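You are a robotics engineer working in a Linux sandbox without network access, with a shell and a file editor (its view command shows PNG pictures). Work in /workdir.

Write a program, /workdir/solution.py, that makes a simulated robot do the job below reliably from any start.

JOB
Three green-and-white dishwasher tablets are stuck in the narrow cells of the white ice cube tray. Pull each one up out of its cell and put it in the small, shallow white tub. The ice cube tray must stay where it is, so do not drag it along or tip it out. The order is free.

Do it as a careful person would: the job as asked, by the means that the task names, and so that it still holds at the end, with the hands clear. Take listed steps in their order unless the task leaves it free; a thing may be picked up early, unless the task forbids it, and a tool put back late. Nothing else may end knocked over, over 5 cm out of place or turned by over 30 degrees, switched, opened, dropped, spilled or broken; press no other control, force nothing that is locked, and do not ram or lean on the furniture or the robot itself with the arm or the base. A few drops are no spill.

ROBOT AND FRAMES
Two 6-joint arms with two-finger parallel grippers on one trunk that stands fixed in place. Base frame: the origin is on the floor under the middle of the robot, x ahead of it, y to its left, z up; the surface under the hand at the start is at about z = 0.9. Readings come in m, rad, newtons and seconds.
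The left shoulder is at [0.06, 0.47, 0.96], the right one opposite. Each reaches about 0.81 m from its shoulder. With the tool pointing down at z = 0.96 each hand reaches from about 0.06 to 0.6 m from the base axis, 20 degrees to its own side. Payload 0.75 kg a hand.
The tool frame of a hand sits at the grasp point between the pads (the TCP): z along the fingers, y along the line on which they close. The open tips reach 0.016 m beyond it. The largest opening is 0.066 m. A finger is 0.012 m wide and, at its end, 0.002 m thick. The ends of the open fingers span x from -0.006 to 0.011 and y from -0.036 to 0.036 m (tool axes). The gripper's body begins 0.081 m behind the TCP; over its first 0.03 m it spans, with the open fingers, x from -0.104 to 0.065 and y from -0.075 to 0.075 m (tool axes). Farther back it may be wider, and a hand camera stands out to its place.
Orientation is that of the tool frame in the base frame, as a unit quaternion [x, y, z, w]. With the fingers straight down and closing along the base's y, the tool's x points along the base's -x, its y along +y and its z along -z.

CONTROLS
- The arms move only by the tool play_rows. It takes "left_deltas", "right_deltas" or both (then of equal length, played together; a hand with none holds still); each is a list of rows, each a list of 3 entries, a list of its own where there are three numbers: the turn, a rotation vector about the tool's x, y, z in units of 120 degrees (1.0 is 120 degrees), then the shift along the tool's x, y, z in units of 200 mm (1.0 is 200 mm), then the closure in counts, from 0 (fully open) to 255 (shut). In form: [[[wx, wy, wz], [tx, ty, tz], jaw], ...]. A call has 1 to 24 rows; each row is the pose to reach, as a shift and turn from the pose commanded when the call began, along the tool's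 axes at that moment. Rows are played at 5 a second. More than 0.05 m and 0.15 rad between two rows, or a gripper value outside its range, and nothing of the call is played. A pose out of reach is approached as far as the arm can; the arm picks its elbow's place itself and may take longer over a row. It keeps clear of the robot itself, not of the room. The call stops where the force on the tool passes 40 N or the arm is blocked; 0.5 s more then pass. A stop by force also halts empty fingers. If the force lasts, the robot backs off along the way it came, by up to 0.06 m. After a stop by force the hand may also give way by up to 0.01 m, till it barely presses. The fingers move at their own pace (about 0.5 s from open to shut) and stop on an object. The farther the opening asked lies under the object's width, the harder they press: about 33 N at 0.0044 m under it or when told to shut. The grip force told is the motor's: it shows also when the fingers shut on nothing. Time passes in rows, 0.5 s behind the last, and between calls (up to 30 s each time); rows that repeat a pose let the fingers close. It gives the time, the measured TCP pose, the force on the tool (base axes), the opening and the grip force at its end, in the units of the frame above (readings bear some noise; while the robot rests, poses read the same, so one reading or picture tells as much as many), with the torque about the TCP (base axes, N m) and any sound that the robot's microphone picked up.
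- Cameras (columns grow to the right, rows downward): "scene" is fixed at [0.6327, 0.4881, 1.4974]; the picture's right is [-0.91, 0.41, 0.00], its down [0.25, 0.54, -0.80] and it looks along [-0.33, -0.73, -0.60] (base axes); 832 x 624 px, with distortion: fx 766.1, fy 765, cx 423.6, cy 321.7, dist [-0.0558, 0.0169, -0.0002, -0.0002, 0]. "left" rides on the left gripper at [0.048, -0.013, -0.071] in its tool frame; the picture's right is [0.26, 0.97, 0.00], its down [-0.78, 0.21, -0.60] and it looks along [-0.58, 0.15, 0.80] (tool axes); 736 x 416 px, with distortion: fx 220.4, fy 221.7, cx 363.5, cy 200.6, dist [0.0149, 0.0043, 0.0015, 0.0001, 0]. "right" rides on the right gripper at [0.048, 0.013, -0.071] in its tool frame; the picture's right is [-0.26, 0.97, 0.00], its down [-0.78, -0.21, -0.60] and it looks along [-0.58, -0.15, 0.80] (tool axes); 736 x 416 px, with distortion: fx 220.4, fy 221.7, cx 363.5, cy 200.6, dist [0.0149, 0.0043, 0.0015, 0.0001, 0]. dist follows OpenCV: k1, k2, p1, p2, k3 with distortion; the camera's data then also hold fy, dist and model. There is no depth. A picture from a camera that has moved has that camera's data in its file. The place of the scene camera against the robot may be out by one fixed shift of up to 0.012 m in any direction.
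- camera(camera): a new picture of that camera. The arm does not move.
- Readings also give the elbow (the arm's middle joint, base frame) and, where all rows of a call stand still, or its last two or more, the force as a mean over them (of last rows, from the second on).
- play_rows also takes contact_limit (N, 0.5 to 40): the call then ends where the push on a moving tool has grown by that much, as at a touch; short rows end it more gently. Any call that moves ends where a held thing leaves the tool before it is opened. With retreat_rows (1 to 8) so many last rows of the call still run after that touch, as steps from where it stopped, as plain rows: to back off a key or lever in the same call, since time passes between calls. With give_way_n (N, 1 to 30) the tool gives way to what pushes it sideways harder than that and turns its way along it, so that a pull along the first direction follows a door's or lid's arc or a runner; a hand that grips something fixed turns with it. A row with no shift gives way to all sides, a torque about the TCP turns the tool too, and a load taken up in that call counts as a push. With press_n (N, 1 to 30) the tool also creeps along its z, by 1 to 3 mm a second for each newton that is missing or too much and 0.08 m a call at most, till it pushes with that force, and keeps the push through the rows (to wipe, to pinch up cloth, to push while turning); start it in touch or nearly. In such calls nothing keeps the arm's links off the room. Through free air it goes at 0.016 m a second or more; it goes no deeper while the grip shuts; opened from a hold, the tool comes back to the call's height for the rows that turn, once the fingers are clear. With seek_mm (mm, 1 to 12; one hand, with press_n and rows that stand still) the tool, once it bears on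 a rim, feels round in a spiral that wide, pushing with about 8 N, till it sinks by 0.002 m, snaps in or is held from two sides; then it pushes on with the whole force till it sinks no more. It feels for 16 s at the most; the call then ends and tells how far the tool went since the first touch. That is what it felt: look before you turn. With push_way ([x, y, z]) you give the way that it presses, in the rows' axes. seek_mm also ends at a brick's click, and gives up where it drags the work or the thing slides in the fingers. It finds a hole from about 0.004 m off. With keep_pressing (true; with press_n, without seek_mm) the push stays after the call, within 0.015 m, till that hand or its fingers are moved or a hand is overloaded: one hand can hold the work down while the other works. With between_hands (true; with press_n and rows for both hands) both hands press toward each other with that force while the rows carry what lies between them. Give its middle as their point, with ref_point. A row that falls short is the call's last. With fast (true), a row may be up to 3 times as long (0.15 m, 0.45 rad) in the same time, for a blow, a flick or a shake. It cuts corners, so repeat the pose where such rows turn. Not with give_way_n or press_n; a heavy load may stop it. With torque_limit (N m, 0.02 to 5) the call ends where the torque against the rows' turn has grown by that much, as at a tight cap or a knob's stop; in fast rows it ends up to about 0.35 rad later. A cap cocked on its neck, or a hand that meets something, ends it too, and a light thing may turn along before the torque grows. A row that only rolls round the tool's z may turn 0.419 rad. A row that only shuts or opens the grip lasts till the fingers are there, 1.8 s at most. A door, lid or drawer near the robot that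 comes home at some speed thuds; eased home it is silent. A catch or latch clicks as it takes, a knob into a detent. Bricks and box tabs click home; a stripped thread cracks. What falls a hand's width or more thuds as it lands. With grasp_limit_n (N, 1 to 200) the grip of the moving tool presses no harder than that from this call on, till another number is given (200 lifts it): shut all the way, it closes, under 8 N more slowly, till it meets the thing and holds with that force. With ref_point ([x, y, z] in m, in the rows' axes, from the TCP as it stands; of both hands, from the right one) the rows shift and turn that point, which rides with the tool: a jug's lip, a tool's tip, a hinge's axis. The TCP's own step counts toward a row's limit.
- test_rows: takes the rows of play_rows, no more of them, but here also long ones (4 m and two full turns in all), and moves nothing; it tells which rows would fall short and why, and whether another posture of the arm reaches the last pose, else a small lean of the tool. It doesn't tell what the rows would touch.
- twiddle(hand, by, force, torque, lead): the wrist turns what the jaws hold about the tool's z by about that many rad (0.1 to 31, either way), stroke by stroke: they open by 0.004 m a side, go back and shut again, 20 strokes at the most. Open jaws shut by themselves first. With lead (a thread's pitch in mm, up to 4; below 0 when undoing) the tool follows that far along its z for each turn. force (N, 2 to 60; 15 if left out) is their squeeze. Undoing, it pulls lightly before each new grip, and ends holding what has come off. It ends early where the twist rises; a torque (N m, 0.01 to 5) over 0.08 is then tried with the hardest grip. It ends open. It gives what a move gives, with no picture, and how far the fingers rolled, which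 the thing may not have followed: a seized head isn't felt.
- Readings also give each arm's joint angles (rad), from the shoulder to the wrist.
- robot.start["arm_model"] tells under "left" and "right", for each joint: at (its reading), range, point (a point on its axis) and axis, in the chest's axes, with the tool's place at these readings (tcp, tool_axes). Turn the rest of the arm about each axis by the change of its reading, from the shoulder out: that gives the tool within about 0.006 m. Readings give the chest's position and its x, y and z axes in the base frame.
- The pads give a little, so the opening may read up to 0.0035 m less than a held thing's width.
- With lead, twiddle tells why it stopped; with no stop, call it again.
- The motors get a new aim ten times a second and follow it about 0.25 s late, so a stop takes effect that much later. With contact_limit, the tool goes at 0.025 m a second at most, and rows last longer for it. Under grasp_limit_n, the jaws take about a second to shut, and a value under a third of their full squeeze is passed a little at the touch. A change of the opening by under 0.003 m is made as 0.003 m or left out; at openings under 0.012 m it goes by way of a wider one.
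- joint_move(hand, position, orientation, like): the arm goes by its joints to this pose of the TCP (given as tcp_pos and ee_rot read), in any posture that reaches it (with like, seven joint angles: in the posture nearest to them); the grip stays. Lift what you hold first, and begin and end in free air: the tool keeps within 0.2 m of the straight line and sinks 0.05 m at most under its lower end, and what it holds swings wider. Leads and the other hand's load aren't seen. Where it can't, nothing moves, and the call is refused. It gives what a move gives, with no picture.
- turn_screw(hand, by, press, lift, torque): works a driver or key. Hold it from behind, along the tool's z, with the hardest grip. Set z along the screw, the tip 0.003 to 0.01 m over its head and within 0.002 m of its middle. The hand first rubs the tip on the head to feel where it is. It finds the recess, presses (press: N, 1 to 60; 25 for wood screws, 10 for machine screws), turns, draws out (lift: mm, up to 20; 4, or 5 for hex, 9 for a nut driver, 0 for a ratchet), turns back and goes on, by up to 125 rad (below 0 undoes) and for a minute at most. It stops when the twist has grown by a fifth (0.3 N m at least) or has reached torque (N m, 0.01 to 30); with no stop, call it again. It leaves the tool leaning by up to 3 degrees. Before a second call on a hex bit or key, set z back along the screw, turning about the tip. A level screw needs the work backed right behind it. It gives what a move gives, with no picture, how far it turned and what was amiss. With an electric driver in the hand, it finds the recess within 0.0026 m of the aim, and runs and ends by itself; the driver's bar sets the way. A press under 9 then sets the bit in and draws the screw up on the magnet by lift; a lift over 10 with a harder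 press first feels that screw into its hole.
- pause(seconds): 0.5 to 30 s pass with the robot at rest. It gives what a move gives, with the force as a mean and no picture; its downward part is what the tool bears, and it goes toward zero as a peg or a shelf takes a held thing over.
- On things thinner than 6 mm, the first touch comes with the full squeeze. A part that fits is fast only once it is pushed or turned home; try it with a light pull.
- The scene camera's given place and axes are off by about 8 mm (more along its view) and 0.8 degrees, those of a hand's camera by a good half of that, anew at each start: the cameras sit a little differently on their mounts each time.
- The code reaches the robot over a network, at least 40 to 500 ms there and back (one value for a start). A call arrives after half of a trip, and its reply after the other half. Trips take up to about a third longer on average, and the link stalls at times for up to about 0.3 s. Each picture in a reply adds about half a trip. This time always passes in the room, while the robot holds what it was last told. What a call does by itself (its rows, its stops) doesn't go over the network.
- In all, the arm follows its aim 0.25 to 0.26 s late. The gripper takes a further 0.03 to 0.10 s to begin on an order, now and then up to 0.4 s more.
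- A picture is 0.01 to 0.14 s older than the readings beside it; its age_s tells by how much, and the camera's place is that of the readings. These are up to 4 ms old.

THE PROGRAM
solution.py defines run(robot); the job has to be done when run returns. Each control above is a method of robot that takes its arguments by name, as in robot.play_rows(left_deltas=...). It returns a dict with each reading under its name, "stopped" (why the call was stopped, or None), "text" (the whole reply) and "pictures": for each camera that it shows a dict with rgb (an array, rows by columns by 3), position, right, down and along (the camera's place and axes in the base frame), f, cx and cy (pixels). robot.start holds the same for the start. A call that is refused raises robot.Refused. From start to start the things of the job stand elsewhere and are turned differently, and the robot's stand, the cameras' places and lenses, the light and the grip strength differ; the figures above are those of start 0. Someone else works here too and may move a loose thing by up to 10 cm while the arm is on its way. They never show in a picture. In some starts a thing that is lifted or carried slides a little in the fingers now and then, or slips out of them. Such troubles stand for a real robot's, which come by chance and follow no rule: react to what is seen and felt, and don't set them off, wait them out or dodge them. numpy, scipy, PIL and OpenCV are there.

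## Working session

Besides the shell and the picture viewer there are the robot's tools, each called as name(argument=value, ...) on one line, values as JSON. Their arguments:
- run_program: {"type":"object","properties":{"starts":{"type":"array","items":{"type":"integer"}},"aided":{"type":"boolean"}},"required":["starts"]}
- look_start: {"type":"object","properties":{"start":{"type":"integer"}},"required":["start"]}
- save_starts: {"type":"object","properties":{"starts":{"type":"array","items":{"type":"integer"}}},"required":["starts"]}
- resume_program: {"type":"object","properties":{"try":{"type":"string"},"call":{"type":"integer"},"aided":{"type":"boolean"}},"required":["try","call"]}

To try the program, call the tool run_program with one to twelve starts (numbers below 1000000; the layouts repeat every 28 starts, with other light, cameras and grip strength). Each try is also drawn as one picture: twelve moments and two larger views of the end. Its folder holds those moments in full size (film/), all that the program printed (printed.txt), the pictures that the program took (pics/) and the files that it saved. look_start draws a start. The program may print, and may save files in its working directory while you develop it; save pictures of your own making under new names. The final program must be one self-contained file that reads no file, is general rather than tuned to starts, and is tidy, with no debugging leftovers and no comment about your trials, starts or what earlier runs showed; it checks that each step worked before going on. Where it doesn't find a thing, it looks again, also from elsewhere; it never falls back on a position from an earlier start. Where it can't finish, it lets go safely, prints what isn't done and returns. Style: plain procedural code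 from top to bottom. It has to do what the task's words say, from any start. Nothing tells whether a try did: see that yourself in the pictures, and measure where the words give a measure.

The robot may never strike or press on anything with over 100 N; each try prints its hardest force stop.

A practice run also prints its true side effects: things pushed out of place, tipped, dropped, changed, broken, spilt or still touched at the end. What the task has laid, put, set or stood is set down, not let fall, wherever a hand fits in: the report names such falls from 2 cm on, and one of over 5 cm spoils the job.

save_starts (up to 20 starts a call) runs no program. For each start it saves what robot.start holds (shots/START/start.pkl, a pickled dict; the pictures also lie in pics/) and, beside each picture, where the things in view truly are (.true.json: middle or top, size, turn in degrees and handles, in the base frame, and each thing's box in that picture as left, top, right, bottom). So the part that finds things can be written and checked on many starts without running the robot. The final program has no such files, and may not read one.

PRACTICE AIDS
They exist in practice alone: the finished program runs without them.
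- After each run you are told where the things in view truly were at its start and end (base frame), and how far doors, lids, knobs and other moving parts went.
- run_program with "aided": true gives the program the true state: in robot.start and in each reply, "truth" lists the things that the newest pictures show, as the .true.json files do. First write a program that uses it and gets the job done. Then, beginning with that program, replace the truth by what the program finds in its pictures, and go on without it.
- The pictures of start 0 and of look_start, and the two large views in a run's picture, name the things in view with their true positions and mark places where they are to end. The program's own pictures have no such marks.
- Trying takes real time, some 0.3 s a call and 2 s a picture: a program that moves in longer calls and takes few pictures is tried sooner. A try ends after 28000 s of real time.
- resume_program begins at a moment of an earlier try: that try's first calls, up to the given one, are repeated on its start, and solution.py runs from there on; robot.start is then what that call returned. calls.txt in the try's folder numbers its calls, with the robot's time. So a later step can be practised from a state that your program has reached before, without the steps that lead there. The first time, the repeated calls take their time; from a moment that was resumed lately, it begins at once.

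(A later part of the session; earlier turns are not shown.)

```bash
cd /workdir && cat build.sh buildf.sh ed.py && wc -l src/*.py && cat src/a_head.py src/b_geom.py src/e_motion.py
```

```text
#!/bin/bash
cd /workdir; cat src/{a_head,b_geom,c_outline,d_search,e_motion,f_fingers,g_tablets,h_look,i_pick,j_place,z_debug}.py > solution.py; cp solution.py per.py; python3 -c "import per"
#!/bin/bash
cd /workdir/src && cat a_head.py b_geom.py c_outline.py d_search.py e_motion.py f_fingers.py g_tablets.py h_look.py i_pick.py j_place.py z_debug.py ${1:-y_fault.py} > ../solution.py
def sub(f,a,b):
    s=open('src/'+f).read(); assert s.count(a)==1,(f,a,s.count(a)); open('src/'+f,'w').write(s.replace(a,b))
def fn(f,name,new):
    """replace the top-level function `name`"""
    import re
    s=open('src/'+f).read(); a=s.index('def %s('%name)
    m=re.search(r'\n\n\n(?=\S)',s[a:]); b=a+m.start()+1 if m else len(s)
    open('src/'+f,'w').write(s[:a]+new.strip('\n')+'\n'+s[b:])
   40 src/a_head.py
   89 src/b_geom.py
   93 src/c_outline.py
   71 src/d_search.py
  141 src/e_motion.py
   33 src/f_fingers.py
  143 src/g_tablets.py
  146 src/h_look.py
  172 src/i_pick.py
  175 src/j_place.py
   17 src/y_fault.py
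   38 src/z_debug.py
 1158 total
"""Pull three dishwasher tablets out of an ice cube tray and set them down in a tub.

The arms' readings are off by several degrees, so all close work is steered by the hand's
camera: its place on the hand is found from the fingers, and the hand's place against the
tray or the tub from their outlines. Poses are 4 x 4 matrices, lengths metres.
"""
import cv2
import numpy as np
from scipy.spatial.transform import Rotation

# The things. The frames of the tray and the tub lie in their top faces, x along their length.
COUNTER, FLOOR, TRAY_TOP, TUB_TOP = 0.9, 0.904, 0.932, 0.935
TRAY_HALF, CELL_HALF, CELL_PITCH, CELL_ROW = (0.135, 0.0525), (0.0143, 0.0189), 0.0352, 0.0223
CELLS = np.array([(i * CELL_PITCH, j * CELL_ROW, 0) for i in range(-3, 4) for j in (-1, 1)])
TUB_HALF, TUB_WALL, TUB_CORNER, TUB_TAPER = (0.0625, 0.05), 0.003, 0.015, 0.0042
TABLETS, TABLET_HALF, GREEN_FROM = 3, np.array([0.0075, 0.013, 0.018]), 0.002  # green where x is larger
TABLET_POINTS = TABLET_HALF * np.stack(np.meshgrid(*[(-1, 0, 1)] * 3), -1).reshape(-1, 3)
TABLET_EDGES = np.array([np.roll((a, b, along), k) for a in (-1, 1) for b in (-1, 1) for k in range(3)
                         for along in (-0.6, -0.2, 0.2, 0.6)])  # points on them, in half sizes
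ON_COUNTER, IN_TUB, ON_TRAY = -3, -2, -1  # the zones; those of the cells are their numbers
COUNTER_EDGE, WORK_MIDDLE, WORK_RADIUS = 0.25, (0.5, 0.0), 0.3
GRID = 0.002

# The robot. TIP and WRIST are places along the tool's z.
SIDES = {"right": -1, "left": 1}
SHOULDERS = {hand: np.array([0.06, 0.47 * side, 0.96]) for hand, side in SIDES.items()}
WRIST, ARM_LENGTH, WRIST_REACH, EASY_REACH = -0.2, 0.607, 0.595, 0.582
TIP, TIP_HALF_WIDTH, FULL_OPENING = 0.016, 0.0048, 0.066
FAIR_MOUNT, GOOD_MOUNT = 0.45, 0.7  # how much of each finger's outline a picture must show
STRIDE, BACKLASH = 0.003, 0.018

# The handling.
GRIP_FORCE, ATTEMPTS = 20, 9
OPEN_BY, LOOSE_OPEN_BY, RELEASE_BY = 0.014, 0.03, 0.012  # how much wider than the tablet the fingers open
TIP_GAP, RELEASE_GAP, CARRY_HEIGHT = 0.002, 0.007, 0.992
LEANS = np.radians(np.arange(0, 58, 1.5))
LOOKOUTS = {hand: [((x, y * side, z), (1, -turn * side), lean) for x, y, z, turn, lean in
                   ((0.3, 0.08, 1.06, 0.3, 0.0), (0.42, 0.08, 1.04, 0.5, 0.2), (0.32, -0.02, 1.05, 0.9, 0.1))]
            for hand, side in SIDES.items()}  # fingertips, forward direction, lean
UP = np.array([0.0, 0.0, 1.0])


# ---------------------------------------------------------------- geometry

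def pose(place=(0, 0, 0), turn=(0, 0, 0)):
    """The pose with this place and this rotation vector."""
    frame = np.eye(4)
    frame[:3, :3] = Rotation.from_rotvec(turn).as_matrix()
    frame[:3, 3] = place
    return frame


def turn_of(frame):
    return Rotation.from_matrix(frame[:3, :3]).as_rotvec()


def inverse(frame):
    return np.linalg.inv(frame)


def moved(frame, points):
    return np.asarray(points) @ frame[:3, :3].T + frame[:3, 3]


def length(vector):
    return np.linalg.norm(vector, axis=-1)


def distance(frame, other):
    return length(frame[:3, 3] - other[:3, 3])


def unit(vector):
    return vector / np.maximum(length(vector), 1e-12)[..., None]


def between(start, end, step):
    """Poses on the straight way from one pose (left out) to another, at most this far apart."""
    shift, turn = end[:3, 3] - start[:3, 3], turn_of(inverse(start) @ end)
    count = int(max(length(shift) / step, length(turn) / min(5 * step, 0.14))) + 1
    return [pose(k / count * shift) @ start @ pose(turn=k / count * turn) for k in range(1, count + 1)]


def turned(frame, point, turn):
    """A pose after a turn about a point."""
    return pose(point, turn) @ pose(-np.asarray(point)) @ frame


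def room_in(frame, half, corner, points):
    """How far points lie inside a level rectangle with round corners (below 0: outside)."""
    over = np.abs(moved(inverse(frame), points)[..., :2]) - half + corner
    return corner - length(np.maximum(over, 0)) - np.minimum(over.max(-1), 0)


def camera_pose(picture):
    """Where the robot says that the picture was taken from."""
    axes = np.column_stack([picture["right"], picture["down"], picture["along"]])
    return pose(picture["position"], Rotation.from_matrix(axes).as_rotvec())


def project(picture, points):
    """Pixels of points in the camera's frame; those out of the lens's field land far outside."""
    depth = np.maximum(points[..., 2], 1e-6)
    x, y = np.clip(points[..., 0] / depth, -2.5, 2.5), np.clip(points[..., 1] / depth, -2.5, 2.5)
    k1, k2, p1, p2, k3 = picture.get("dist", np.zeros(5))
    r = x * x + y * y
    radial = 1 + r * (k1 + r * (k2 + r * k3))
    u = x * radial + 2 * p1 * x * y + p2 * (r + 2 * x * x)
    v = y * radial + 2 * p2 * x * y + p1 * (r + 2 * y * y)
    return np.stack([picture["f"] * u + picture["cx"], picture.get("fy", picture["f"]) * v + picture["cy"]], -1)


def in_view(picture, pixels):
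    rows, columns = picture["rgb"].shape[:2]
    return (pixels > 2).all(-1) & (pixels < (columns - 3, rows - 3)).all(-1)


def sample(image, pixels):
    grid = pixels.reshape(len(pixels), -1, 2).astype(np.float32)
    values = cv2.remap(image, grid, None, cv2.INTER_LINEAR, borderMode=cv2.BORDER_REPLICATE)
    return values.reshape(pixels.shape[:-1] + image.shape[2:])


def brightness(picture):
    """Brightness in blue, less some red: so white plastic stands out best from a cream counter."""
    if "brightness" not in picture:
        grey = np.maximum(picture["rgb"].astype(np.float32) @ np.float32([-0.25, 0.15, 1.1]), 0)
        picture["brightness"] = cv2.GaussianBlur(grey, (0, 0), 0.6)
    return picture["brightness"]


# ---------------------------------------------------------------- moving

def tool_pose(tip, forward, lean=0.0):
    """The TCP's pose with the fingertips at this point, the camera looking along the level
    direction forward, and the fingers leaning that way from the vertical."""
    upright = pose(tip, np.arctan2(forward[1], forward[0]) * UP) @ pose(turn=(0, np.pi - lean, 0))
    return upright @ pose((0, 0, -TIP))


def tip_of(frame):
    return moved(frame, (0, 0, TIP))


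def corrected(frame, error):
    """A pose of the TCP shifted and tilted at the fingertips; an error is such a shift and turn."""
    return pose(error[:3]) @ turned(frame, tip_of(frame), error[3:])


def read_pose(state, hand):
    """The pose of a hand's TCP as the motors tell it."""
    now = state["now"]
    return pose(now[hand + "_tcp_pos"], Rotation.from_quat(now[hand + "_ee_rot"]).as_rotvec())


def true_pose(state, hand):
    """The same, less the error that the hand's camera has shown."""
    return corrected(read_pose(state, hand), state["error"][hand])


def arm_span(state, hand, frame):
    """From the shoulder to the wrist, with the TCP at this pose."""
    return moved(corrected(frame, -state["error"][hand]), (0, 0, WRIST)) - SHOULDERS[hand]


def within_reach(state, hand, frame):
    """The pose, drawn back on the level toward the shoulder if it is out of reach."""
    span = arm_span(state, hand, frame)
    excess = length(span[:2]) - np.sqrt(WRIST_REACH ** 2 - span[2] ** 2)
    return pose(-max(excess, 0) * unit(span * (1, 1, 0))) @ frame


def move(state, hand, goal, opening=None, step=0.03, rest=0, **limits):
    """Takes a hand straight to a pose and rests there for so many rows. False if it was stopped."""
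    if opening is not None:
        state["jaw"][hand] = round(255 * (1 - min(opening / FULL_OPENING, 1)))
    path = [read_pose(state, hand)]
    path += between(path[0], corrected(goal, -state["error"][hand]), step)
    path += [path[-1]] * rest
    for first in range(0, len(path) - 1, 24):
        changes = [inverse(path[first]) @ frame for frame in path[first + 1:first + 25]]
        rows = [[(turn_of(change) / np.radians(120)).tolist(), (change[:3, 3] / 0.2).tolist(), state["jaw"][hand]]
                for change in changes]
        state["now"] = state["robot"].play_rows(**{hand + "_deltas": rows}, **limits)
        if state["now"]["stopped"]:
            return False
    return True


def upper_arm_slope(state, hand, frame):
    """How steeply the upper arm rises with the TCP at this pose."""
    span = arm_span(state, hand, frame)
    return np.arcsin(unit(span)[2]) + np.arccos(min(length(span) / ARM_LENGTH, 1))


def lift_upper_arm(state, hand):
    """Asks the joint that lifts the upper arm to rise, till it just follows."""
    start = state["now"][hand + "_joint angles"][1]
    for _ in range(8):
        frame = read_pose(state, hand)
        axis = unit(np.cross(moved(frame, (0, 0, WRIST)) - SHOULDERS[hand], UP))
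        move(state, hand, corrected(turned(frame, SHOULDERS[hand], 0.015 * axis), state["error"][hand]))
        note("   slack", 1000 * (state["now"][hand + "_joint angles"][1] - start))
        if state["now"][hand + "_joint angles"][1] < start - 0.004:
            return


def travel(state, hand, goal, opening=None, step=0.03):
    """Takes a hand to a pose, or as near as it reaches. The joint that lifts the upper arm lags by much
    when it reverses, and the hand would sink by that; so where it has to rise on a low way, its slack is
    taken up first."""
    goal, here = within_reach(state, hand, goal), true_pose(state, hand)
    low = [frame for frame in [here] + between(here, goal, 0.01) if tip_of(frame)[2] < CARRY_HEIGHT + 0.03]
    slopes = np.array([upper_arm_slope(state, hand, frame) for frame in low])
    if (slopes > np.minimum.accumulate(slopes) + 0.02).any():
        lift_upper_arm(state, hand)
    return move(state, hand, goal, opening, step, rest=1)


def creep(state, hand, goal):
    """Takes the fingertips straight to a point nearby, in short steps, each aimed from where the last
    one ended. The joint that lifts the upper arm sticks too much for this, so it is left as it is and
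    the hand tilts a little. False if something holds the hand back."""
    way, asked = goal - tip_of(true_pose(state, hand)), 0
    while True:
        frame, rest = read_pose(state, hand), goal - tip_of(true_pose(state, hand))
        left = rest @ unit(way)
        note("   creep", -1000 * rest, state["now"][hand + "_wrist_force"], state["now"][hand + "_joint angles"][1:4:2])
        if left < 0.0008:
            return True
        if asked + left > length(way) + BACKLASH:
            return False
        asked += min(left, STRIDE)
        wrist = moved(frame, (0, 0, WRIST))
        pitch = unit(np.cross(UP, wrist - SHOULDERS[hand]))
        joints = (wrist, pitch), (np.array(state["now"][hand + "_elbow"]), pitch), (SHOULDERS[hand], UP)
        effects = np.column_stack([np.cross(axis, tip_of(frame) - point) for point, axis in joints])
        turns = np.linalg.solve(effects, min(left, STRIDE) * unit(way) + 0.7 * (rest - left * unit(way)))
        for (point, axis), turn in zip(joints, turns):
            frame = turned(frame, point, turn * axis)
        if not move(state, hand, corrected(frame, state["error"][hand])):
            return False


def creep_up(state, hand, rise):
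    return creep(state, hand, tip_of(true_pose(state, hand)) + rise * UP)


def rise_to(state, hand, height):
    """Takes the fingertips straight up to this height, if they are below it. False if they stay below."""
    for _ in range(4):
        here = true_pose(state, hand)
        lift = height - tip_of(here)[2]
        if lift < 0.006:
            return True
        move(state, hand, within_reach(state, hand, pose(lift * UP) @ here), step=0.01)
    return False


def park(state, hand):
    """Takes an empty hand back in front of the chest, clear of the other and of the view."""
    home = tool_pose((0.13, 0.22 * SIDES[hand], 1.09), (0.3, -SIDES[hand]))
    if distance(true_pose(state, hand), home) > 0.03:
        rise_to(state, hand, CARRY_HEIGHT)
        travel(state, hand, home, FULL_OPENING, step=0.04)


def holds(state, hand):
    """Whether the shut fingers are kept apart by something."""
    return state["jaw"][hand] == 255 and state["now"][hand + "_gripper_width"] > 0.008
```

```bash
cd /workdir && cat src/h_look.py src/i_pick.py
```

```text
# ---------------------------------------------------------------- looking

# Ample: how much of the outline has to show for full merit. Needed: the least merit of a fit.
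THINGS = {"tray": dict(outline=TRAY_OUTLINE, scores=tray_scores, height=TRAY_TOP, contrast=0.05, ample=0.3, needed=0.6),
          "tub": dict(outline=TUB_OUTLINE, scores=tub_scores, height=TUB_TOP, contrast=0.025, ample=0.8, needed=0.55)}
SURE_MERIT = 0.8


def look(state, source):
    """A new picture, with the best known pose of its camera. A hand's picture with fully open
    fingers also serves to find the camera's place on the hand."""
    picture = dict(state["robot"].camera(camera=source)["pictures"][source], source=source)
    picture["camera"] = camera_pose(picture)
    if source == "scene":
        picture["camera"] = state["scene_error"] @ picture["camera"]
    else:
        if state["jaw"][source] == 0 and state["mount_share"][source] < GOOD_MOUNT:
            mount, share = find_mount(picture, inverse(read_pose(state, source)) @ picture["camera"])
            if share > max(state["mount_share"][source], FAIR_MOUNT):
                state["mount"][source], state["mount_share"][source] = mount, share
            note("mount", source, share)
        if source in state["mount"]:
            picture["camera"] = true_pose(state, source) @ state["mount"][source]
        else:
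            picture["camera"] = true_pose(state, source) @ inverse(read_pose(state, source)) @ picture["camera"]
    return picture


def look_from(state, hand, lookout):
    """A picture from an empty hand, taken from one of its lookouts."""
    rise_to(state, hand, CARRY_HEIGHT)
    travel(state, hand, tool_pose(*lookout), FULL_OPENING)
    return look(state, hand)


def plausible(state, picture, name, frame):
    """Whether the tray or the tub could stand so: level, on the counter, and the tub beside the tray
    and white inside."""
    if frame[2, 2] < 0.98 or abs(frame[2, 3] - THINGS[name]["height"]) > 0.035 or frame[0, 3] < COUNTER_EDGE:
        return False
    inside = top_view(picture, brightness(picture), level_grid(frame[:3, 3], 0.04, frame[2, 3], 0.01))
    on_tray = "tray" in state and room_in(state["tray"], TRAY_HALF, 0, frame[:3, 3]) > -0.02
    return name == "tray" or (inside > DARK).mean() > 0.2 and not on_tray


def refine(state, picture, name, guess):
    """Fits the tray's or the tub's outline from a guess. Returns the pose and the shares of fit_outline."""
    thing, camera = THINGS[name], picture["camera"]
    spread = (0.05, 0.05, 0.2, 0.05, 0.05, 0.02)
    if picture["source"] == "scene":  # once the tray has shown this camera's height and tilt, they are trusted
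        spread = (0.002, 0.002, 1, 1, 1, 0.0004) if name == "tub" and "tray" in state else (0.02, 0.02, 1, 1, 1, 0.01)
    frame, on_edge, shown = fit_outline(picture, inverse(camera) @ guess, thing["outline"], spread, thing["contrast"])
    return camera @ frame, on_edge, shown


def unmoved(state, name, frame):
    return name in state and distance(frame, state[name]) < 0.02 and abs(frame[:3, 0] @ state[name][:3, 0]) > 0.99


def best_fit(state, picture, name, guesses):
    """The best fit from these guesses, as merit and pose. One that lies where the thing was is preferred."""
    fits = [(0, None)]
    for guess in guesses:
        frame, on_edge, shown = refine(state, picture, name, guess)
        if plausible(state, picture, name, frame):
            merit = on_edge * np.sqrt(min(shown / THINGS[name]["ample"], 1)) * (0.92 + 0.1 * shown)
            fits.append((merit + 0.1 * unmoved(state, name, frame), frame))
    return max(fits, key=lambda fit: fit[0])


def search(state, picture, name, radii):
    """The pose of the tray or the tub in a picture, or None. The search goes ever farther (0: not at
    all) around where it was, till a fit leaves no doubt."""
    thing, known, merit, frame = THINGS[name], state.get(name), 0, None
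    for radius in radii:
        guesses = [] if known is None else [known]
        if radius:
            middle = WORK_MIDDLE if known is None or radius == WORK_RADIUS else known[:2, 3]
            beside = state.get("tray") if name == "tub" else None
            guesses += candidates(picture, thing["scores"], thing["height"], middle, radius, beside)
        merit, frame = max((merit, frame), best_fit(state, picture, name, guesses), key=lambda fit: fit[0])
        note("locate", name, picture["source"], radius, merit)
        if merit >= SURE_MERIT:
            break
    if merit < thing["needed"]:
        return None
    if name == "tray" and radius:  # it fits nearly as well one cell farther on, but with fewer edges
        fits = [refine(state, picture, name, frame @ pose((k * CELL_PITCH, 0, 0))) for k in (0, -1, 1)]
        return max(fits, key=lambda fit: fit[1] * fit[2] + 0.02 * unmoved(state, name, fit[0]))[0]
    return frame


def locate(state, picture, name, radii):
    """Finds the tray or the tub in a picture and notes its pose. As it stands level and at a known
    height, it shows the error of the camera's tilt and height. Where the scene camera has just seen it,
    it also shows how far a hand is off on the level."""
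    frame, known, source = search(state, picture, name, radii), state.get(name), picture["source"]
    if frame is None:
        return False
    pivot = frame[:3, 3] if source == "scene" else tip_of(true_pose(state, source))
    tilt = np.cross(frame[:3, 2], UP)
    change = turned(pose(), pivot, tilt)
    shift = (THINGS[name]["height"] - (change @ frame)[2, 3]) * UP
    if state["seen_by"].get(name) == "scene" != source and distance(change @ frame, known) < 0.045:
        shift = (known - change @ frame)[:3, 3]
    change = pose(shift) @ change
    if source != "scene":
        state["error"][source] += np.r_[shift, tilt]
    elif name == "tray":
        state["scene_error"] = change @ state["scene_error"]

    picture["camera"], frame = change @ picture["camera"], change @ frame
    ahead = frame[:3, 0] if known is None or frame[:3, 0] @ known[:3, 0] > 0 else -frame[:3, 0]
    state[name], state["seen_by"][name] = pose(frame[:3, 3], np.arctan2(ahead[1], ahead[0]) * UP), source
    return True


def sort_tablets(state, tablets):
    """Counts those that are in the tub, and returns the others, the tray's first. Tablets that lie close
    together may show as one, so one that is seen where the last was let go also adds to the count."""
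    zones = [zone_of(state, tablet) for tablet in tablets]
    state["in_tub"] = [inverse(state["tub"]) @ tablet for tablet, zone in zip(tablets, zones) if zone == IN_TUB]
    arrived = [count for spot, count in state["let_go"] for seen in state["in_tub"] if distance(spot, seen) < 0.03]
    state["counted"] = max(state["counted"], len(state["in_tub"]), *arrived)
    return [tablets[k] for k in np.argsort(zones)[::-1] if zones[k] != IN_TUB]


def survey(state):
    """Finds the tray, the tub and the tablets that are not in it yet: with the scene camera, and
    where that leaves something missing, with the hands' cameras from several places."""
    for source, lookout in [("scene", None)] + [(hand, lookout) for hand in SIDES for lookout in LOOKOUTS[hand]]:
        for hand in SIDES:
            if hand != source:
                park(state, hand)
        picture = look(state, source) if lookout is None else look_from(state, source, lookout)
        seen = [locate(state, picture, name, (0.05, WORK_RADIUS) if name in state else (WORK_RADIUS,)) for name in THINGS]
        if any(seen) and "tray" in state and "tub" in state:
            tablets = sort_tablets(state, find_tablets(state, picture, WORK_MIDDLE, WORK_RADIUS))
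            note("survey", source, seen, len(tablets), state["counted"])
            if not seen[1] and state["counted"] >= TABLETS:
                tablets = [tablet for tablet in tablets if distance(tablet, state["tub"]) > 0.1]
            if tablets or state["counted"] >= TABLETS:
                return tablets
    return []


# ---------------------------------------------------------------- taking a tablet

def hand_points(opening):
    """Points on the outside of the fingers and of the gripper's body, in the tool's frame."""
    back = np.arange(0, 0.061, 0.005)
    fingers = [np.column_stack([x * (TIP_HALF_WIDTH + slope * back), y * (opening / 2 + 0.002 + 0.43 * back), TIP - back])
               for x, slope in ((1, 0.2), (-1, 0.36)) for y in (-1, 1)]
    body = [(x, y, -0.081) for x in (0.045, 0.065) for y in np.linspace(-0.075, 0.075, 11)]
    return np.vstack(fingers + [body])


def clearance(state, points):
    """How near a set of points comes to the tray and to the tub's wall."""
    tray = np.maximum(-room_in(state["tray"], TRAY_HALF, 0, points), points[..., 2] - TRAY_TOP)
    wall = np.maximum(np.abs(room_in(state["tub"], TUB_HALF, TUB_CORNER, points) - 0.003) - 0.003, points[..., 2] - TUB_TOP)
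    return np.minimum(tray, wall).min(-1)


def least_lean(state, hand, tip, forward):
    """The least lean with which the fingertips reach this point; a right angle if there is none."""
    for lean in LEANS:
        if length(arm_span(state, hand, tool_pose(tip, forward, lean))) < EASY_REACH:
            return lean
    return np.pi / 2


def level_ways(tablet):
    """The four level directions along a tablet's edges, each with the tablet's width across it."""
    return [(sign * np.cross(tablet[:3, k], UP), 2 * TABLET_HALF[k])
            for k in range(3) if abs(tablet[2, k]) < 0.5 for sign in (-1, 1)]


def grip_pose(state, tablet, forward, lean):
    """The pose in which the fingers shut on a tablet: deep, but just clear of what is under them, and
    in a cell a little toward its middle, so that they don't push the tablet against a wall."""
    middle, zone = tablet[:3, 3], zone_of(state, tablet)
    ground = COUNTER + 0.002 if zone == ON_COUNTER else TRAY_TOP
    height = max(ground + TIP_GAP, top_of(tablet) - 0.016) + TIP_HALF_WIDTH * np.sin(lean)
    if zone >= 0:
        middle = 0.75 * middle + 0.25 * moved(state["tray"], CELLS[zone])
    return tool_pose(np.r_[middle[:2], height] + 0.003 * np.tan(lean) * forward, forward, lean)


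def best_grip(state, hand, tablet):
    """The easiest way for a hand to take a tablet, as cost, forward direction, lean and how much wider
    than the tablet the fingers open. For a loose tablet, whose pose is less sure, wide is better, and more
    lean may keep the fingers off a wall. What has been tried in vain costs more."""
    outward = unit((tablet[:3, 3] - SHOULDERS[hand]) * (1, 1, 0))
    tried = [way * (who == hand) for who, way, where in state["tried"] if distance(where, tablet) < 0.025]
    options = [(0, OPEN_BY)]
    if zone_of(state, tablet) < 0:
        options = [(more, spare) for more in (0, 0.2, 0.4) for spare in (OPEN_BY, LOOSE_OPEN_BY)]
    grips = []
    for forward, width in level_ways(tablet):
        least = least_lean(state, hand, np.r_[tablet[:2, 3], tablet[2, 3] + 0.05], forward)
        for lean, spare in np.add(options, (least, 0)):
            room = clearance(state, moved(grip_pose(state, tablet, forward, lean), hand_points(width + spare)))
            cost = (lean + 25 * width - 0.2 * forward @ outward - 10 * spare + 60 * max(0.008 - room, 0) + (room < 0)
                    + 3 * (lean > LEANS[-1]) + sum(0.2 + 0.4 * (way @ forward > 0.9) for way in tried))
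            grips.append((cost, forward, lean, spare))
    return min(grips, key=lambda grip: grip[0])


def effort(state, hand, tablet):
    """How awkward it is for a hand to take this tablet and bring it to the tub."""
    outward = unit((state["tub"][:3, 3] - SHOULDERS[hand]) * (1, 1, 0))
    lean = least_lean(state, hand, state["tub"][:3, 3] + 0.04 * UP - 0.02 * outward, outward)
    return max(best_grip(state, hand, tablet)[0], 0.72) + 2 * max(lean - 0.7, 0) + 0.1 * (hand == "left")


def sight_tablet(state, hand, tablet, radii):
    """Looks anew at the tray and at a tablet. Returns the tablet's pose, or None if it isn't seen."""
    picture, zone = look(state, hand), zone_of(state, tablet)
    if zone == ON_COUNTER:
        for name in THINGS:
            locate(state, picture, name, radii[:1])
    else:
        in_tray = inverse(state["tray"]) @ tablet
        if not locate(state, picture, "tray", radii):
            return None
        tablet = state["tray"] @ in_tray
    found = find_tablets(state, picture, tablet[:3, 3], 0.14 if radii[0] else 0.07)
    found = [other for other in found if zone_of(state, other) != IN_TUB]
    if zone < 0 and not any(distance(other, tablet) < 0.025 for other in found):
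        found += follow_tablet(picture, tablet)
    nearest = min(found, key=lambda other: distance(other, tablet), default=None)
    return nearest if radii[0] or found and distance(nearest, tablet) < 0.04 else None


def off_by(state, hand, goal):
    """Where the fingertips are against those of a goal (forward, sideways, up), and the turn between."""
    here, side = true_pose(state, hand), goal[:3, 1]
    shift = tip_of(here) - tip_of(goal)
    return np.array([shift @ np.cross(side, UP), shift @ side, shift[2]]), length(turn_of(inverse(goal) @ here))


def hover(state, hand, tablet):
    """Brings the open hand high over a tablet, first by way of its lookouts till the camera's place on
    the hand is known. Returns the tablet's pose as seen from there, or None."""
    for lookout in LOOKOUTS[hand]:
        if state["mount_share"][hand] < GOOD_MOUNT and lookout not in state["visited"]:
            state["visited"].append(lookout)
            locate(state, look_from(state, hand, lookout), "tray", (0.05, 0.15))
    for swing, height in ((0, 0.07), (0, 0.07), (0.5, 0.1), (-0.5, 0.1), (0, 0.14)):
        _, forward, lean, _ = best_grip(state, hand, tablet)
        goal = tool_pose(np.r_[tablet[:2, 3], TRAY_TOP + height], moved(pose(turn=swing * UP), forward), min(lean, 0.5))
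        if not travel(state, hand, goal, FULL_OPENING):
            return None
        found = sight_tablet(state, hand, tablet, (0.05, 0.15))
        if found is not None:
            tablet = found
            if hand in state["mount"] and length(tip_of(true_pose(state, hand))[:2] - tablet[:2, 3]) < 0.07:
                return tablet
    return None


def close_in(state, hand, tablet):
    """Steers the fingers down on both sides of a tablet, looking after each step. Returns the
    tablet's pose, or None."""
    _, forward, lean, spare = best_grip(state, hand, tablet)
    if lean > LEANS[-1]:
        return None
    raised = 0
    for step in range(14):
        forward, width = max(level_ways(tablet), key=lambda way: way[0] @ forward)
        goal = pose(raised * UP) @ grip_pose(state, tablet, forward, lean)
        (along, aside, up), turn = off_by(state, hand, goal)
        note("close", step, 1000 * np.array([along, aside, up]), np.degrees(turn), width)
        above, astray = max(top_of(tablet), TRAY_TOP) + 0.008 - tip_of(goal)[2], np.hypot(along / 2, aside)
        if step == 0 or np.hypot(along, aside) > 0.012 or turn > 0.12:
            height = tip_of(goal)[2] + above + (0.02 if astray < 0.03 and turn < 0.3 else 0.04)
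            rise_to(state, hand, height)
            moving = travel(state, hand, pose((height - tip_of(goal)[2]) * UP) @ goal, width + spare, step=0.012)
        elif astray > 0.22 * spare or up > above + 0.006:
            moving = creep_up(state, hand, max(above - up, 0)) and creep(state, hand, tip_of(goal) + above * UP)
        elif abs(up) > 0.0015:
            if not creep(state, hand, tip_of(goal)):  # the fingertips have met the ground a little early
                raised += max(off_by(state, hand, goal)[0][2], 0) + TIP_GAP
            moving = raised < 0.008
        else:
            return tablet
        tablet = sight_tablet(state, hand, tablet, (0, 0.05, 0.15)) if moving else None
        if tablet is None:
            return None
    return None


def pull_out(state, hand, tablet):
    """Shuts the fingers on a tablet and lifts it straight up. Returns its pose in the tool's frame,
    or None if it isn't held or something else is caught too."""
    move(state, hand, true_pose(state, hand), opening=0, rest=2, grasp_limit_n=GRIP_FORCE)
    note("shut", state["now"][hand + "_gripper_width"], state["now"][hand + "_finger_force"])
    start, zone = true_pose(state, hand), zone_of(state, tablet)
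    given = 2 * TABLET_HALF - state["now"][hand + "_gripper_width"]
    if not ((given > -0.0012) & (given < 0.004)).any():
        return None
    held = inverse(start) @ tablet
    held[1, 3] = 0
    if zone >= 0:
        inward = 0.25 * (moved(state["tray"], CELLS[zone]) - tablet[:3, 3]) * (1, 1, 0)
        creep(state, hand, tip_of(start) + inward + 0.016 * UP)
        carried = true_pose(state, hand) @ inverse(start) @ state["tray"]
        merit, tray = best_fit(state, look(state, hand), "tray", [state["tray"], carried])
        note("lift", 1000 * (tip_of(true_pose(state, hand)) - tip_of(start)), merit, merit and 1000 * (tray - state["tray"])[:3, 3])
        if merit > 0.5 and tray[2, 3] > TRAY_TOP + 0.007:
            creep(state, hand, tip_of(start))
            return None
    creep_up(state, hand, 0.016)
    rise_to(state, hand, CARRY_HEIGHT)
    return held if holds(state, hand) else None
```

```bash
cd /workdir && cat src/j_place.py src/z_debug.py src/y_fault.py src/f_fingers.py
```

```text
# ---------------------------------------------------------------- setting a tablet down

def best_release(state, hand, held, in_tub):
    """The pose in which to let the tablet go, in the tub or else on the counter beside the tray: just
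    over the floor, clear of the walls and the other tablets, with little lean. None if out of reach."""
    middle, radius = (state["tub"][:3, 3], 0.06) if in_tub else (state["tray"][:3, 3] + (0.1, 0, 0), 0.1)
    forward = unit((middle - SHOULDERS[hand]) * (1, 1, 0))
    spots = level_grid(middle, radius, FLOOR if in_tub else COUNTER, radius / 15).reshape(-1, 3)
    spots = spots[zones_of(state, spots) == (IN_TUB if in_tub else ON_COUNTER)]
    others = np.vstack([moved(state["tub"] @ other, TABLET_POINTS) for other in state["put"] + state["in_tub"]]
                       + [SHOULDERS[hand]])
    heading = pose(turn=np.arctan2(forward[1], forward[0]) * UP)
    wanted = 0.012 if state["seen_by"]["tub"] == hand else 0.022
    best_merit, best = -np.inf, None
    for lean in LEANS[::2]:
        frame = tool_pose((0, 0, 0), forward, lean)
        tablet = moved(frame @ held, TABLET_POINTS)
        foot = np.r_[tablet.mean(0)[:2], tablet[:, 2].min()]
        frame, tablet = pose(-foot) @ frame, tablet - foot
        spans = length(spots + 0.045 * UP + arm_span(state, hand, frame))
        near, stretch = spots[spans < WRIST_REACH][:, None], np.maximum(spans[spans < WRIST_REACH] - EASY_REACH, 0)
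        if not len(near):
            continue
        if in_tub:
            room = room_in(state["tub"], TUB_HALF, TUB_CORNER, near + tablet).min(1) - 0.005
        else:
            room = clearance(state, near + tablet * (1, 1, 0)) - 0.02
        fingers = moved(frame, hand_points(state["now"][hand + "_gripper_width"] + RELEASE_BY))
        low = np.vstack([tablet, fingers[fingers[:, 2] + RELEASE_GAP < 2 * TABLET_HALF[2]]]) @ heading[:3, :2]
        footprint = heading @ pose((*(low.max(0) + low.min(0)) / 2, 0))
        apart = -room_in(footprint, np.ptp(low, axis=0) / 2, 0, others - near).max(1)
        aside = np.abs((near[:, 0] - middle) @ heading[:3, 1]) * in_tub  # leaves room for the next
        for gap in np.arange(RELEASE_GAP, 0.035, 0.005):
            free = clearance(state, near + gap * UP + fingers)
            merit = (np.minimum(room, wanted) + 0.6 * np.minimum(apart, 0.016) + 1.5 * np.minimum(free, 0.008) + 0.15 * aside
                     - 0.5 * gap - 0.4 * stretch - 0.008 * lean - 0.03 * max(lean - 0.7, 0))
            merit[(room < 0.003) | (free < 0)] = -np.inf
            if merit.max() > best_merit:
                best_merit, best = merit.max(), pose(near[merit.argmax(), 0] + gap * UP) @ frame
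                info = np.degrees(lean), 1000 * np.array([gap, room[merit.argmax()], apart[merit.argmax()], free[merit.argmax()]])
    if best is not None: note("release", *info)
    return best


def tub_lookout(state, hand, back, height):
    """A pose from which the hand's camera sees into the tub."""
    forward = unit((state["tub"][:3, 3] - SHOULDERS[hand]) * (1, 1, 0))
    tip = np.r_[(state["tub"][:3, 3] - back * forward)[:2], height]
    lean = np.clip(least_lean(state, hand, tip, forward), 0.35, 0.75)
    return tool_pose(tip, forward, lean)


def sight_tub(state, hand, radii):
    """Looks for the tub with the scene camera and then with the hand's. Tells which of them saw it."""
    return [source for source in ("scene", hand) if locate(state, look(state, source), "tub", radii)]


def find_tub(state, hand):
    """Carries the tablet toward the tub and looks for that from several places. If it is washed out in
    the hand's pictures, the scene camera's sight of it has to do."""
    seen = []
    for back, height in ((0.06, CARRY_HEIGHT + 0.005), (0.04, 1.02), (0.12, 1.04), (0.02, CARRY_HEIGHT + 0.005)):
        travel(state, hand, tub_lookout(state, hand, back, height), step=0.02)
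        if not holds(state, hand):
            return False
        seen += sight_tub(state, hand, (0, 0.04, 0.15))
        if hand in seen:
            break
    return bool(seen)


def line_up(state, hand, held):
    """Brings the tablet over a free spot of the tub, looking till it is there. Returns the pose in
    which to let it go, or None."""
    for _ in range(3):
        rise_to(state, hand, CARRY_HEIGHT)
        goal = best_release(state, hand, held, in_tub=True) if find_tub(state, hand) else None
        if goal is None:
            return None
        tub, spot = state["tub"], inverse(state["tub"]) @ goal
        above = pose((TUB_TOP + 0.02 - moved(goal @ held, TABLET_POINTS)[:, 2].min()) * UP)
        for _ in range(3):
            travel(state, hand, above @ state["tub"] @ spot, step=0.015)
            if not holds(state, hand):
                return None
            if not sight_tub(state, hand, (0, 0.04, 0.15)) or distance(tub, state["tub"]) > 0.015:
                break
            shift, turn = off_by(state, hand, state["tub"] @ spot)
            note("line", 1000 * shift, np.degrees(turn))
            if length(shift[:2]) < 0.012 and turn < 0.12:
                return state["tub"] @ spot
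    return None


def lower_into_tub(state, hand, held, short_by):
    """Lowers the tablet to the tub's floor, and notes that spot as taken, be it by something that is
    in the way. False if the tablet stays short of it by more than this or the tub has moved."""
    goal = line_up(state, hand, held)
    if goal is None:
        return False
    rim = TUB_TOP + 0.008 - moved(goal @ held, TABLET_POINTS)[:, 2].min()
    if creep(state, hand, tip_of(goal) + rim * UP):
        creep(state, hand, tip_of(goal))
    state["put"].append(inverse(state["tub"]) @ true_pose(state, hand) @ held)
    if not holds(state, hand) or off_by(state, hand, goal)[0][2] > short_by:
        return False
    tub = search(state, look(state, "scene"), "tub", (0, 0.04, 0.15))
    note("still", None if tub is None else 1000 * (tub - state["tub"])[:3, 3])
    return tub is None or distance(tub, state["tub"]) < 0.02


def let_go(state, hand):
    """Opens the fingers a little and draws them up and off the tablet."""
    move(state, hand, true_pose(state, hand), opening=state["now"][hand + "_gripper_width"] + RELEASE_BY, rest=2)
    creep_up(state, hand, 0.012)
    rise_to(state, hand, CARRY_HEIGHT)


def deliver(state, hand, held):
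    """Puts the held tablet in the tub and looks at what is in there. If that can't be done, the tablet
    is set down on the counter."""
    if any(holds(state, hand) and lower_into_tub(state, hand, held, short_by) for short_by in (0.008, 0.013, 0.021)):
        state["let_go"].append((state["put"][-1], state["counted"] + 1))
        let_go(state, hand)
        travel(state, hand, tub_lookout(state, hand, 0.08, 1.03), FULL_OPENING, step=0.02)
        picture = look(state, hand)
        if locate(state, picture, "tub", (0, 0.04)):
            sort_tablets(state, find_tablets(state, picture, state["tub"][:3, 3], 0.085))
        note("counted", state["counted"], len(state["in_tub"]))
    elif holds(state, hand):
        rise_to(state, hand, CARRY_HEIGHT)
        goal = best_release(state, hand, held, in_tub=False)
        if goal is not None:
            travel(state, hand, pose(0.05 * UP) @ goal, step=0.02)
            creep(state, hand, tip_of(goal))


# ---------------------------------------------------------------- the job

def fetch(state, hand, tablet):
    """One attempt to bring a tablet to the tub, step by step as long as the steps work. It ends with open fingers."""
    attempt = hand, best_grip(state, hand, tablet)[1], tablet
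    tablet = hover(state, hand, tablet)
    tablet = None if tablet is None else close_in(state, hand, tablet)
    held = None if tablet is None else pull_out(state, hand, tablet)
    if held is None:
        state["tried"].append(attempt)
    else:
        deliver(state, hand, held)
    if state["jaw"][hand] == 255:
        let_go(state, hand)


def run(robot):
    state = {"robot": robot, "now": robot.start, "put": [], "let_go": [], "in_tub": [], "counted": 0, "mount": {}, "seen_by": {},
             "visited": [], "tried": [], "scene_error": pose(), "jaw": dict.fromkeys(SIDES, 0), "mount_share": dict.fromkeys(SIDES, 0),
             "error": {hand: np.zeros(6) for hand in SIDES}}
    tablets = survey(state)
    for attempt in range(ATTEMPTS):
        if not tablets:
            break
        efforts = [(effort(state, hand, tablet), number, hand) for number, tablet in enumerate(tablets) for hand in SIDES]
        _, number, hand = min(efforts)
        note("attempt", attempt, hand, tablets[number][:3, 3] * 1000, [round(e[0], 2) for e in efforts])
        park(state, "left" if hand == "right" else "right")
        fetch(state, hand, tablets[number])
        tablets = survey(state)
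    for hand in SIDES:
        park(state, hand)
    if tablets or state["counted"] < TABLETS:
        print(f"Not done: {state['counted']} of {TABLETS} tablets are seen in the tub, {len(tablets)} outside it.")
    else:
        print("All three tablets are in the tub.")


# ---- development wrapper
import pickle, traceback, sys, time
np.set_printoptions(suppress=True, precision=1, linewidth=200)
LOG = []; TXT = []; CALLS = []
def note(*a):
    s = ' '.join(('%.3g' % x) if isinstance(x, (float, np.floating)) else str(x) for x in a)
    TXT.append('[%d] %s' % (len(LOG) - 1, s))
class Spy:
    def __init__(s, r): s.r = r; s.start = r.start; s.Refused = r.Refused; s.n = 0
    def play_rows(s, **k):
        o = s.r.play_rows(**k); s.n += 1
        CALLS.append((s.n, len(LOG), k, {a: b for a, b in o.items() if a not in ('pictures', 'text')}))
        if o['stopped']: note('STOPPED call', s.n, o['stopped'])
        for l in o['text'].split('\n'):
            if any(w in l.lower() for w in ('sound', 'heard', 'thud', 'short', 'slid')): note('TEXT', l[:200])
        return o
    def camera(s, **k):
        o = s.r.camera(**k); s.n += 1; s.truth = o.get('truth'); return o
_run, _look = run, look
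def look(state, source):
    p = _look(state, source)
    LOG.append(dict(tag=sys._getframe(1).f_code.co_name, cam=source, call=state['robot'].n, truth=state['robot'].truth,
        pic={k: v for k, v in p.items() if k != 'brightness'}, now={k: v for k, v in state['now'].items() if k not in ('pictures',)},
        state={k: pickle.loads(pickle.dumps(v)) for k, v in state.items() if k not in ('robot', 'now')}))
    return p
_pull = pull_out
def pull_out(state, *a):
    state['held'] = None; state['hand'] = a[0]; state['held'] = _pull(state, *a); return state['held']
def run(robot):
    t0 = time.process_time()
    try: _run(Spy(robot))
    except Exception: print(traceback.format_exc()[-700:]); TXT.append(traceback.format_exc())
    print('pics', len(LOG), 'attempts', sum('attempt' in t for t in TXT), 'stops', sum('STOPPED' in t for t in TXT), 'cpu %.0f' % (time.process_time() - t0))
    open('notes.txt', 'w').write('\n'.join(TXT) + '\n')
    for l in LOG: l['pic']['rgb'] = cv2.imencode('.png', l['pic']['rgb'])[1]
    pickle.dump(LOG, open('log.pkl', 'wb')); pickle.dump(CALLS, open('calls.pkl', 'wb'))


# ---- development: fault injection
_find_tub = find_tub
FAULT = {"n": 0}
def find_tub(state, hand):
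    FAULT["n"] += 1
    if FAULT["n"] in (1, 3):
        seed = int(abs(state["robot"].start["left_tcp_pos"][0]) * 1e4) + FAULT["n"]
        share = np.random.default_rng(seed).uniform(0.1, 0.75)
        here = true_pose(state, hand)
        way = between(here, tub_lookout(state, hand, 0.06, CARRY_HEIGHT + 0.005), 0.005)
        travel(state, hand, way[int(share * len(way))], step=0.02)
        move(state, hand, true_pose(state, hand), opening=0.03, rest=2)
        move(state, hand, true_pose(state, hand), opening=0, rest=4)
        note("FAULT drop", share)
    return _find_tub(state, hand)


# ---------------------------------------------------------------- the hand's camera against its fingers

def finger_outline(opening):
    """The straight edges of the two black fingers near their tips, in the tool's frame."""
    edges = []
    for s in (-1, 1):
        near = np.array([TIP_HALF_WIDTH, s * opening / 2, TIP])
        far = near * (-1, 1, 1)
        outer = near + (0, s * 0.0021, 0)
        far_edge, outer_edge = np.array([-0.364, s * 0.102, -1]), np.array([0.202, s * 0.434, -1])
        end = line_edge(0.8 * near + 0.2 * far, 0.2 * near + 0.8 * far, (0, 0, 1))
        edges += [end, end,
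                  line_edge(far + 0.002 * far_edge, far + 0.04 * far_edge, (0, -s, 0)),
                  line_edge(outer + 0.002 * outer_edge, outer + 0.028 * outer_edge, (1, 0, 0.3))]
    return np.vstack(edges)


def find_mount(picture, nominal):
    """The camera's pose in the tool's frame, from a picture with fully open fingers, and the share
    of its outline that the worse finger shows."""
    outline, guess = finger_outline(FULL_OPENING), inverse(nominal)
    across = find_edges(picture, guess, outline, 2, 0.12)[1]
    image = np.minimum(cv2.GaussianBlur(brightness(picture), (0, 0), 1.5), 130)
    steps = np.arange(-0.015, 0.0151, 0.001)
    shifts = np.stack(np.meshgrid(steps, steps, steps), -1).reshape(-1, 1, 3)
    pixels = project(picture, moved(guess, outline[:, :3] + shifts))
    merit = (sample(image, pixels + 2 * across) - sample(image, pixels - 2 * across)).mean(1)
    tool = fit_outline(picture, guess @ pose(shifts[merit.argmax(), 0]), outline, [0.005] * 6, 0.12, (6, 4, 3, 2, 1))[0]
    _, _, misses, weights, _ = find_edges(picture, tool, outline, 2, 0.12)
    seen = (weights > 0.9) & (np.abs(misses) < 0.7)
    return inverse(tool), min(finger.mean() for finger in np.split(seen, 2))
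```

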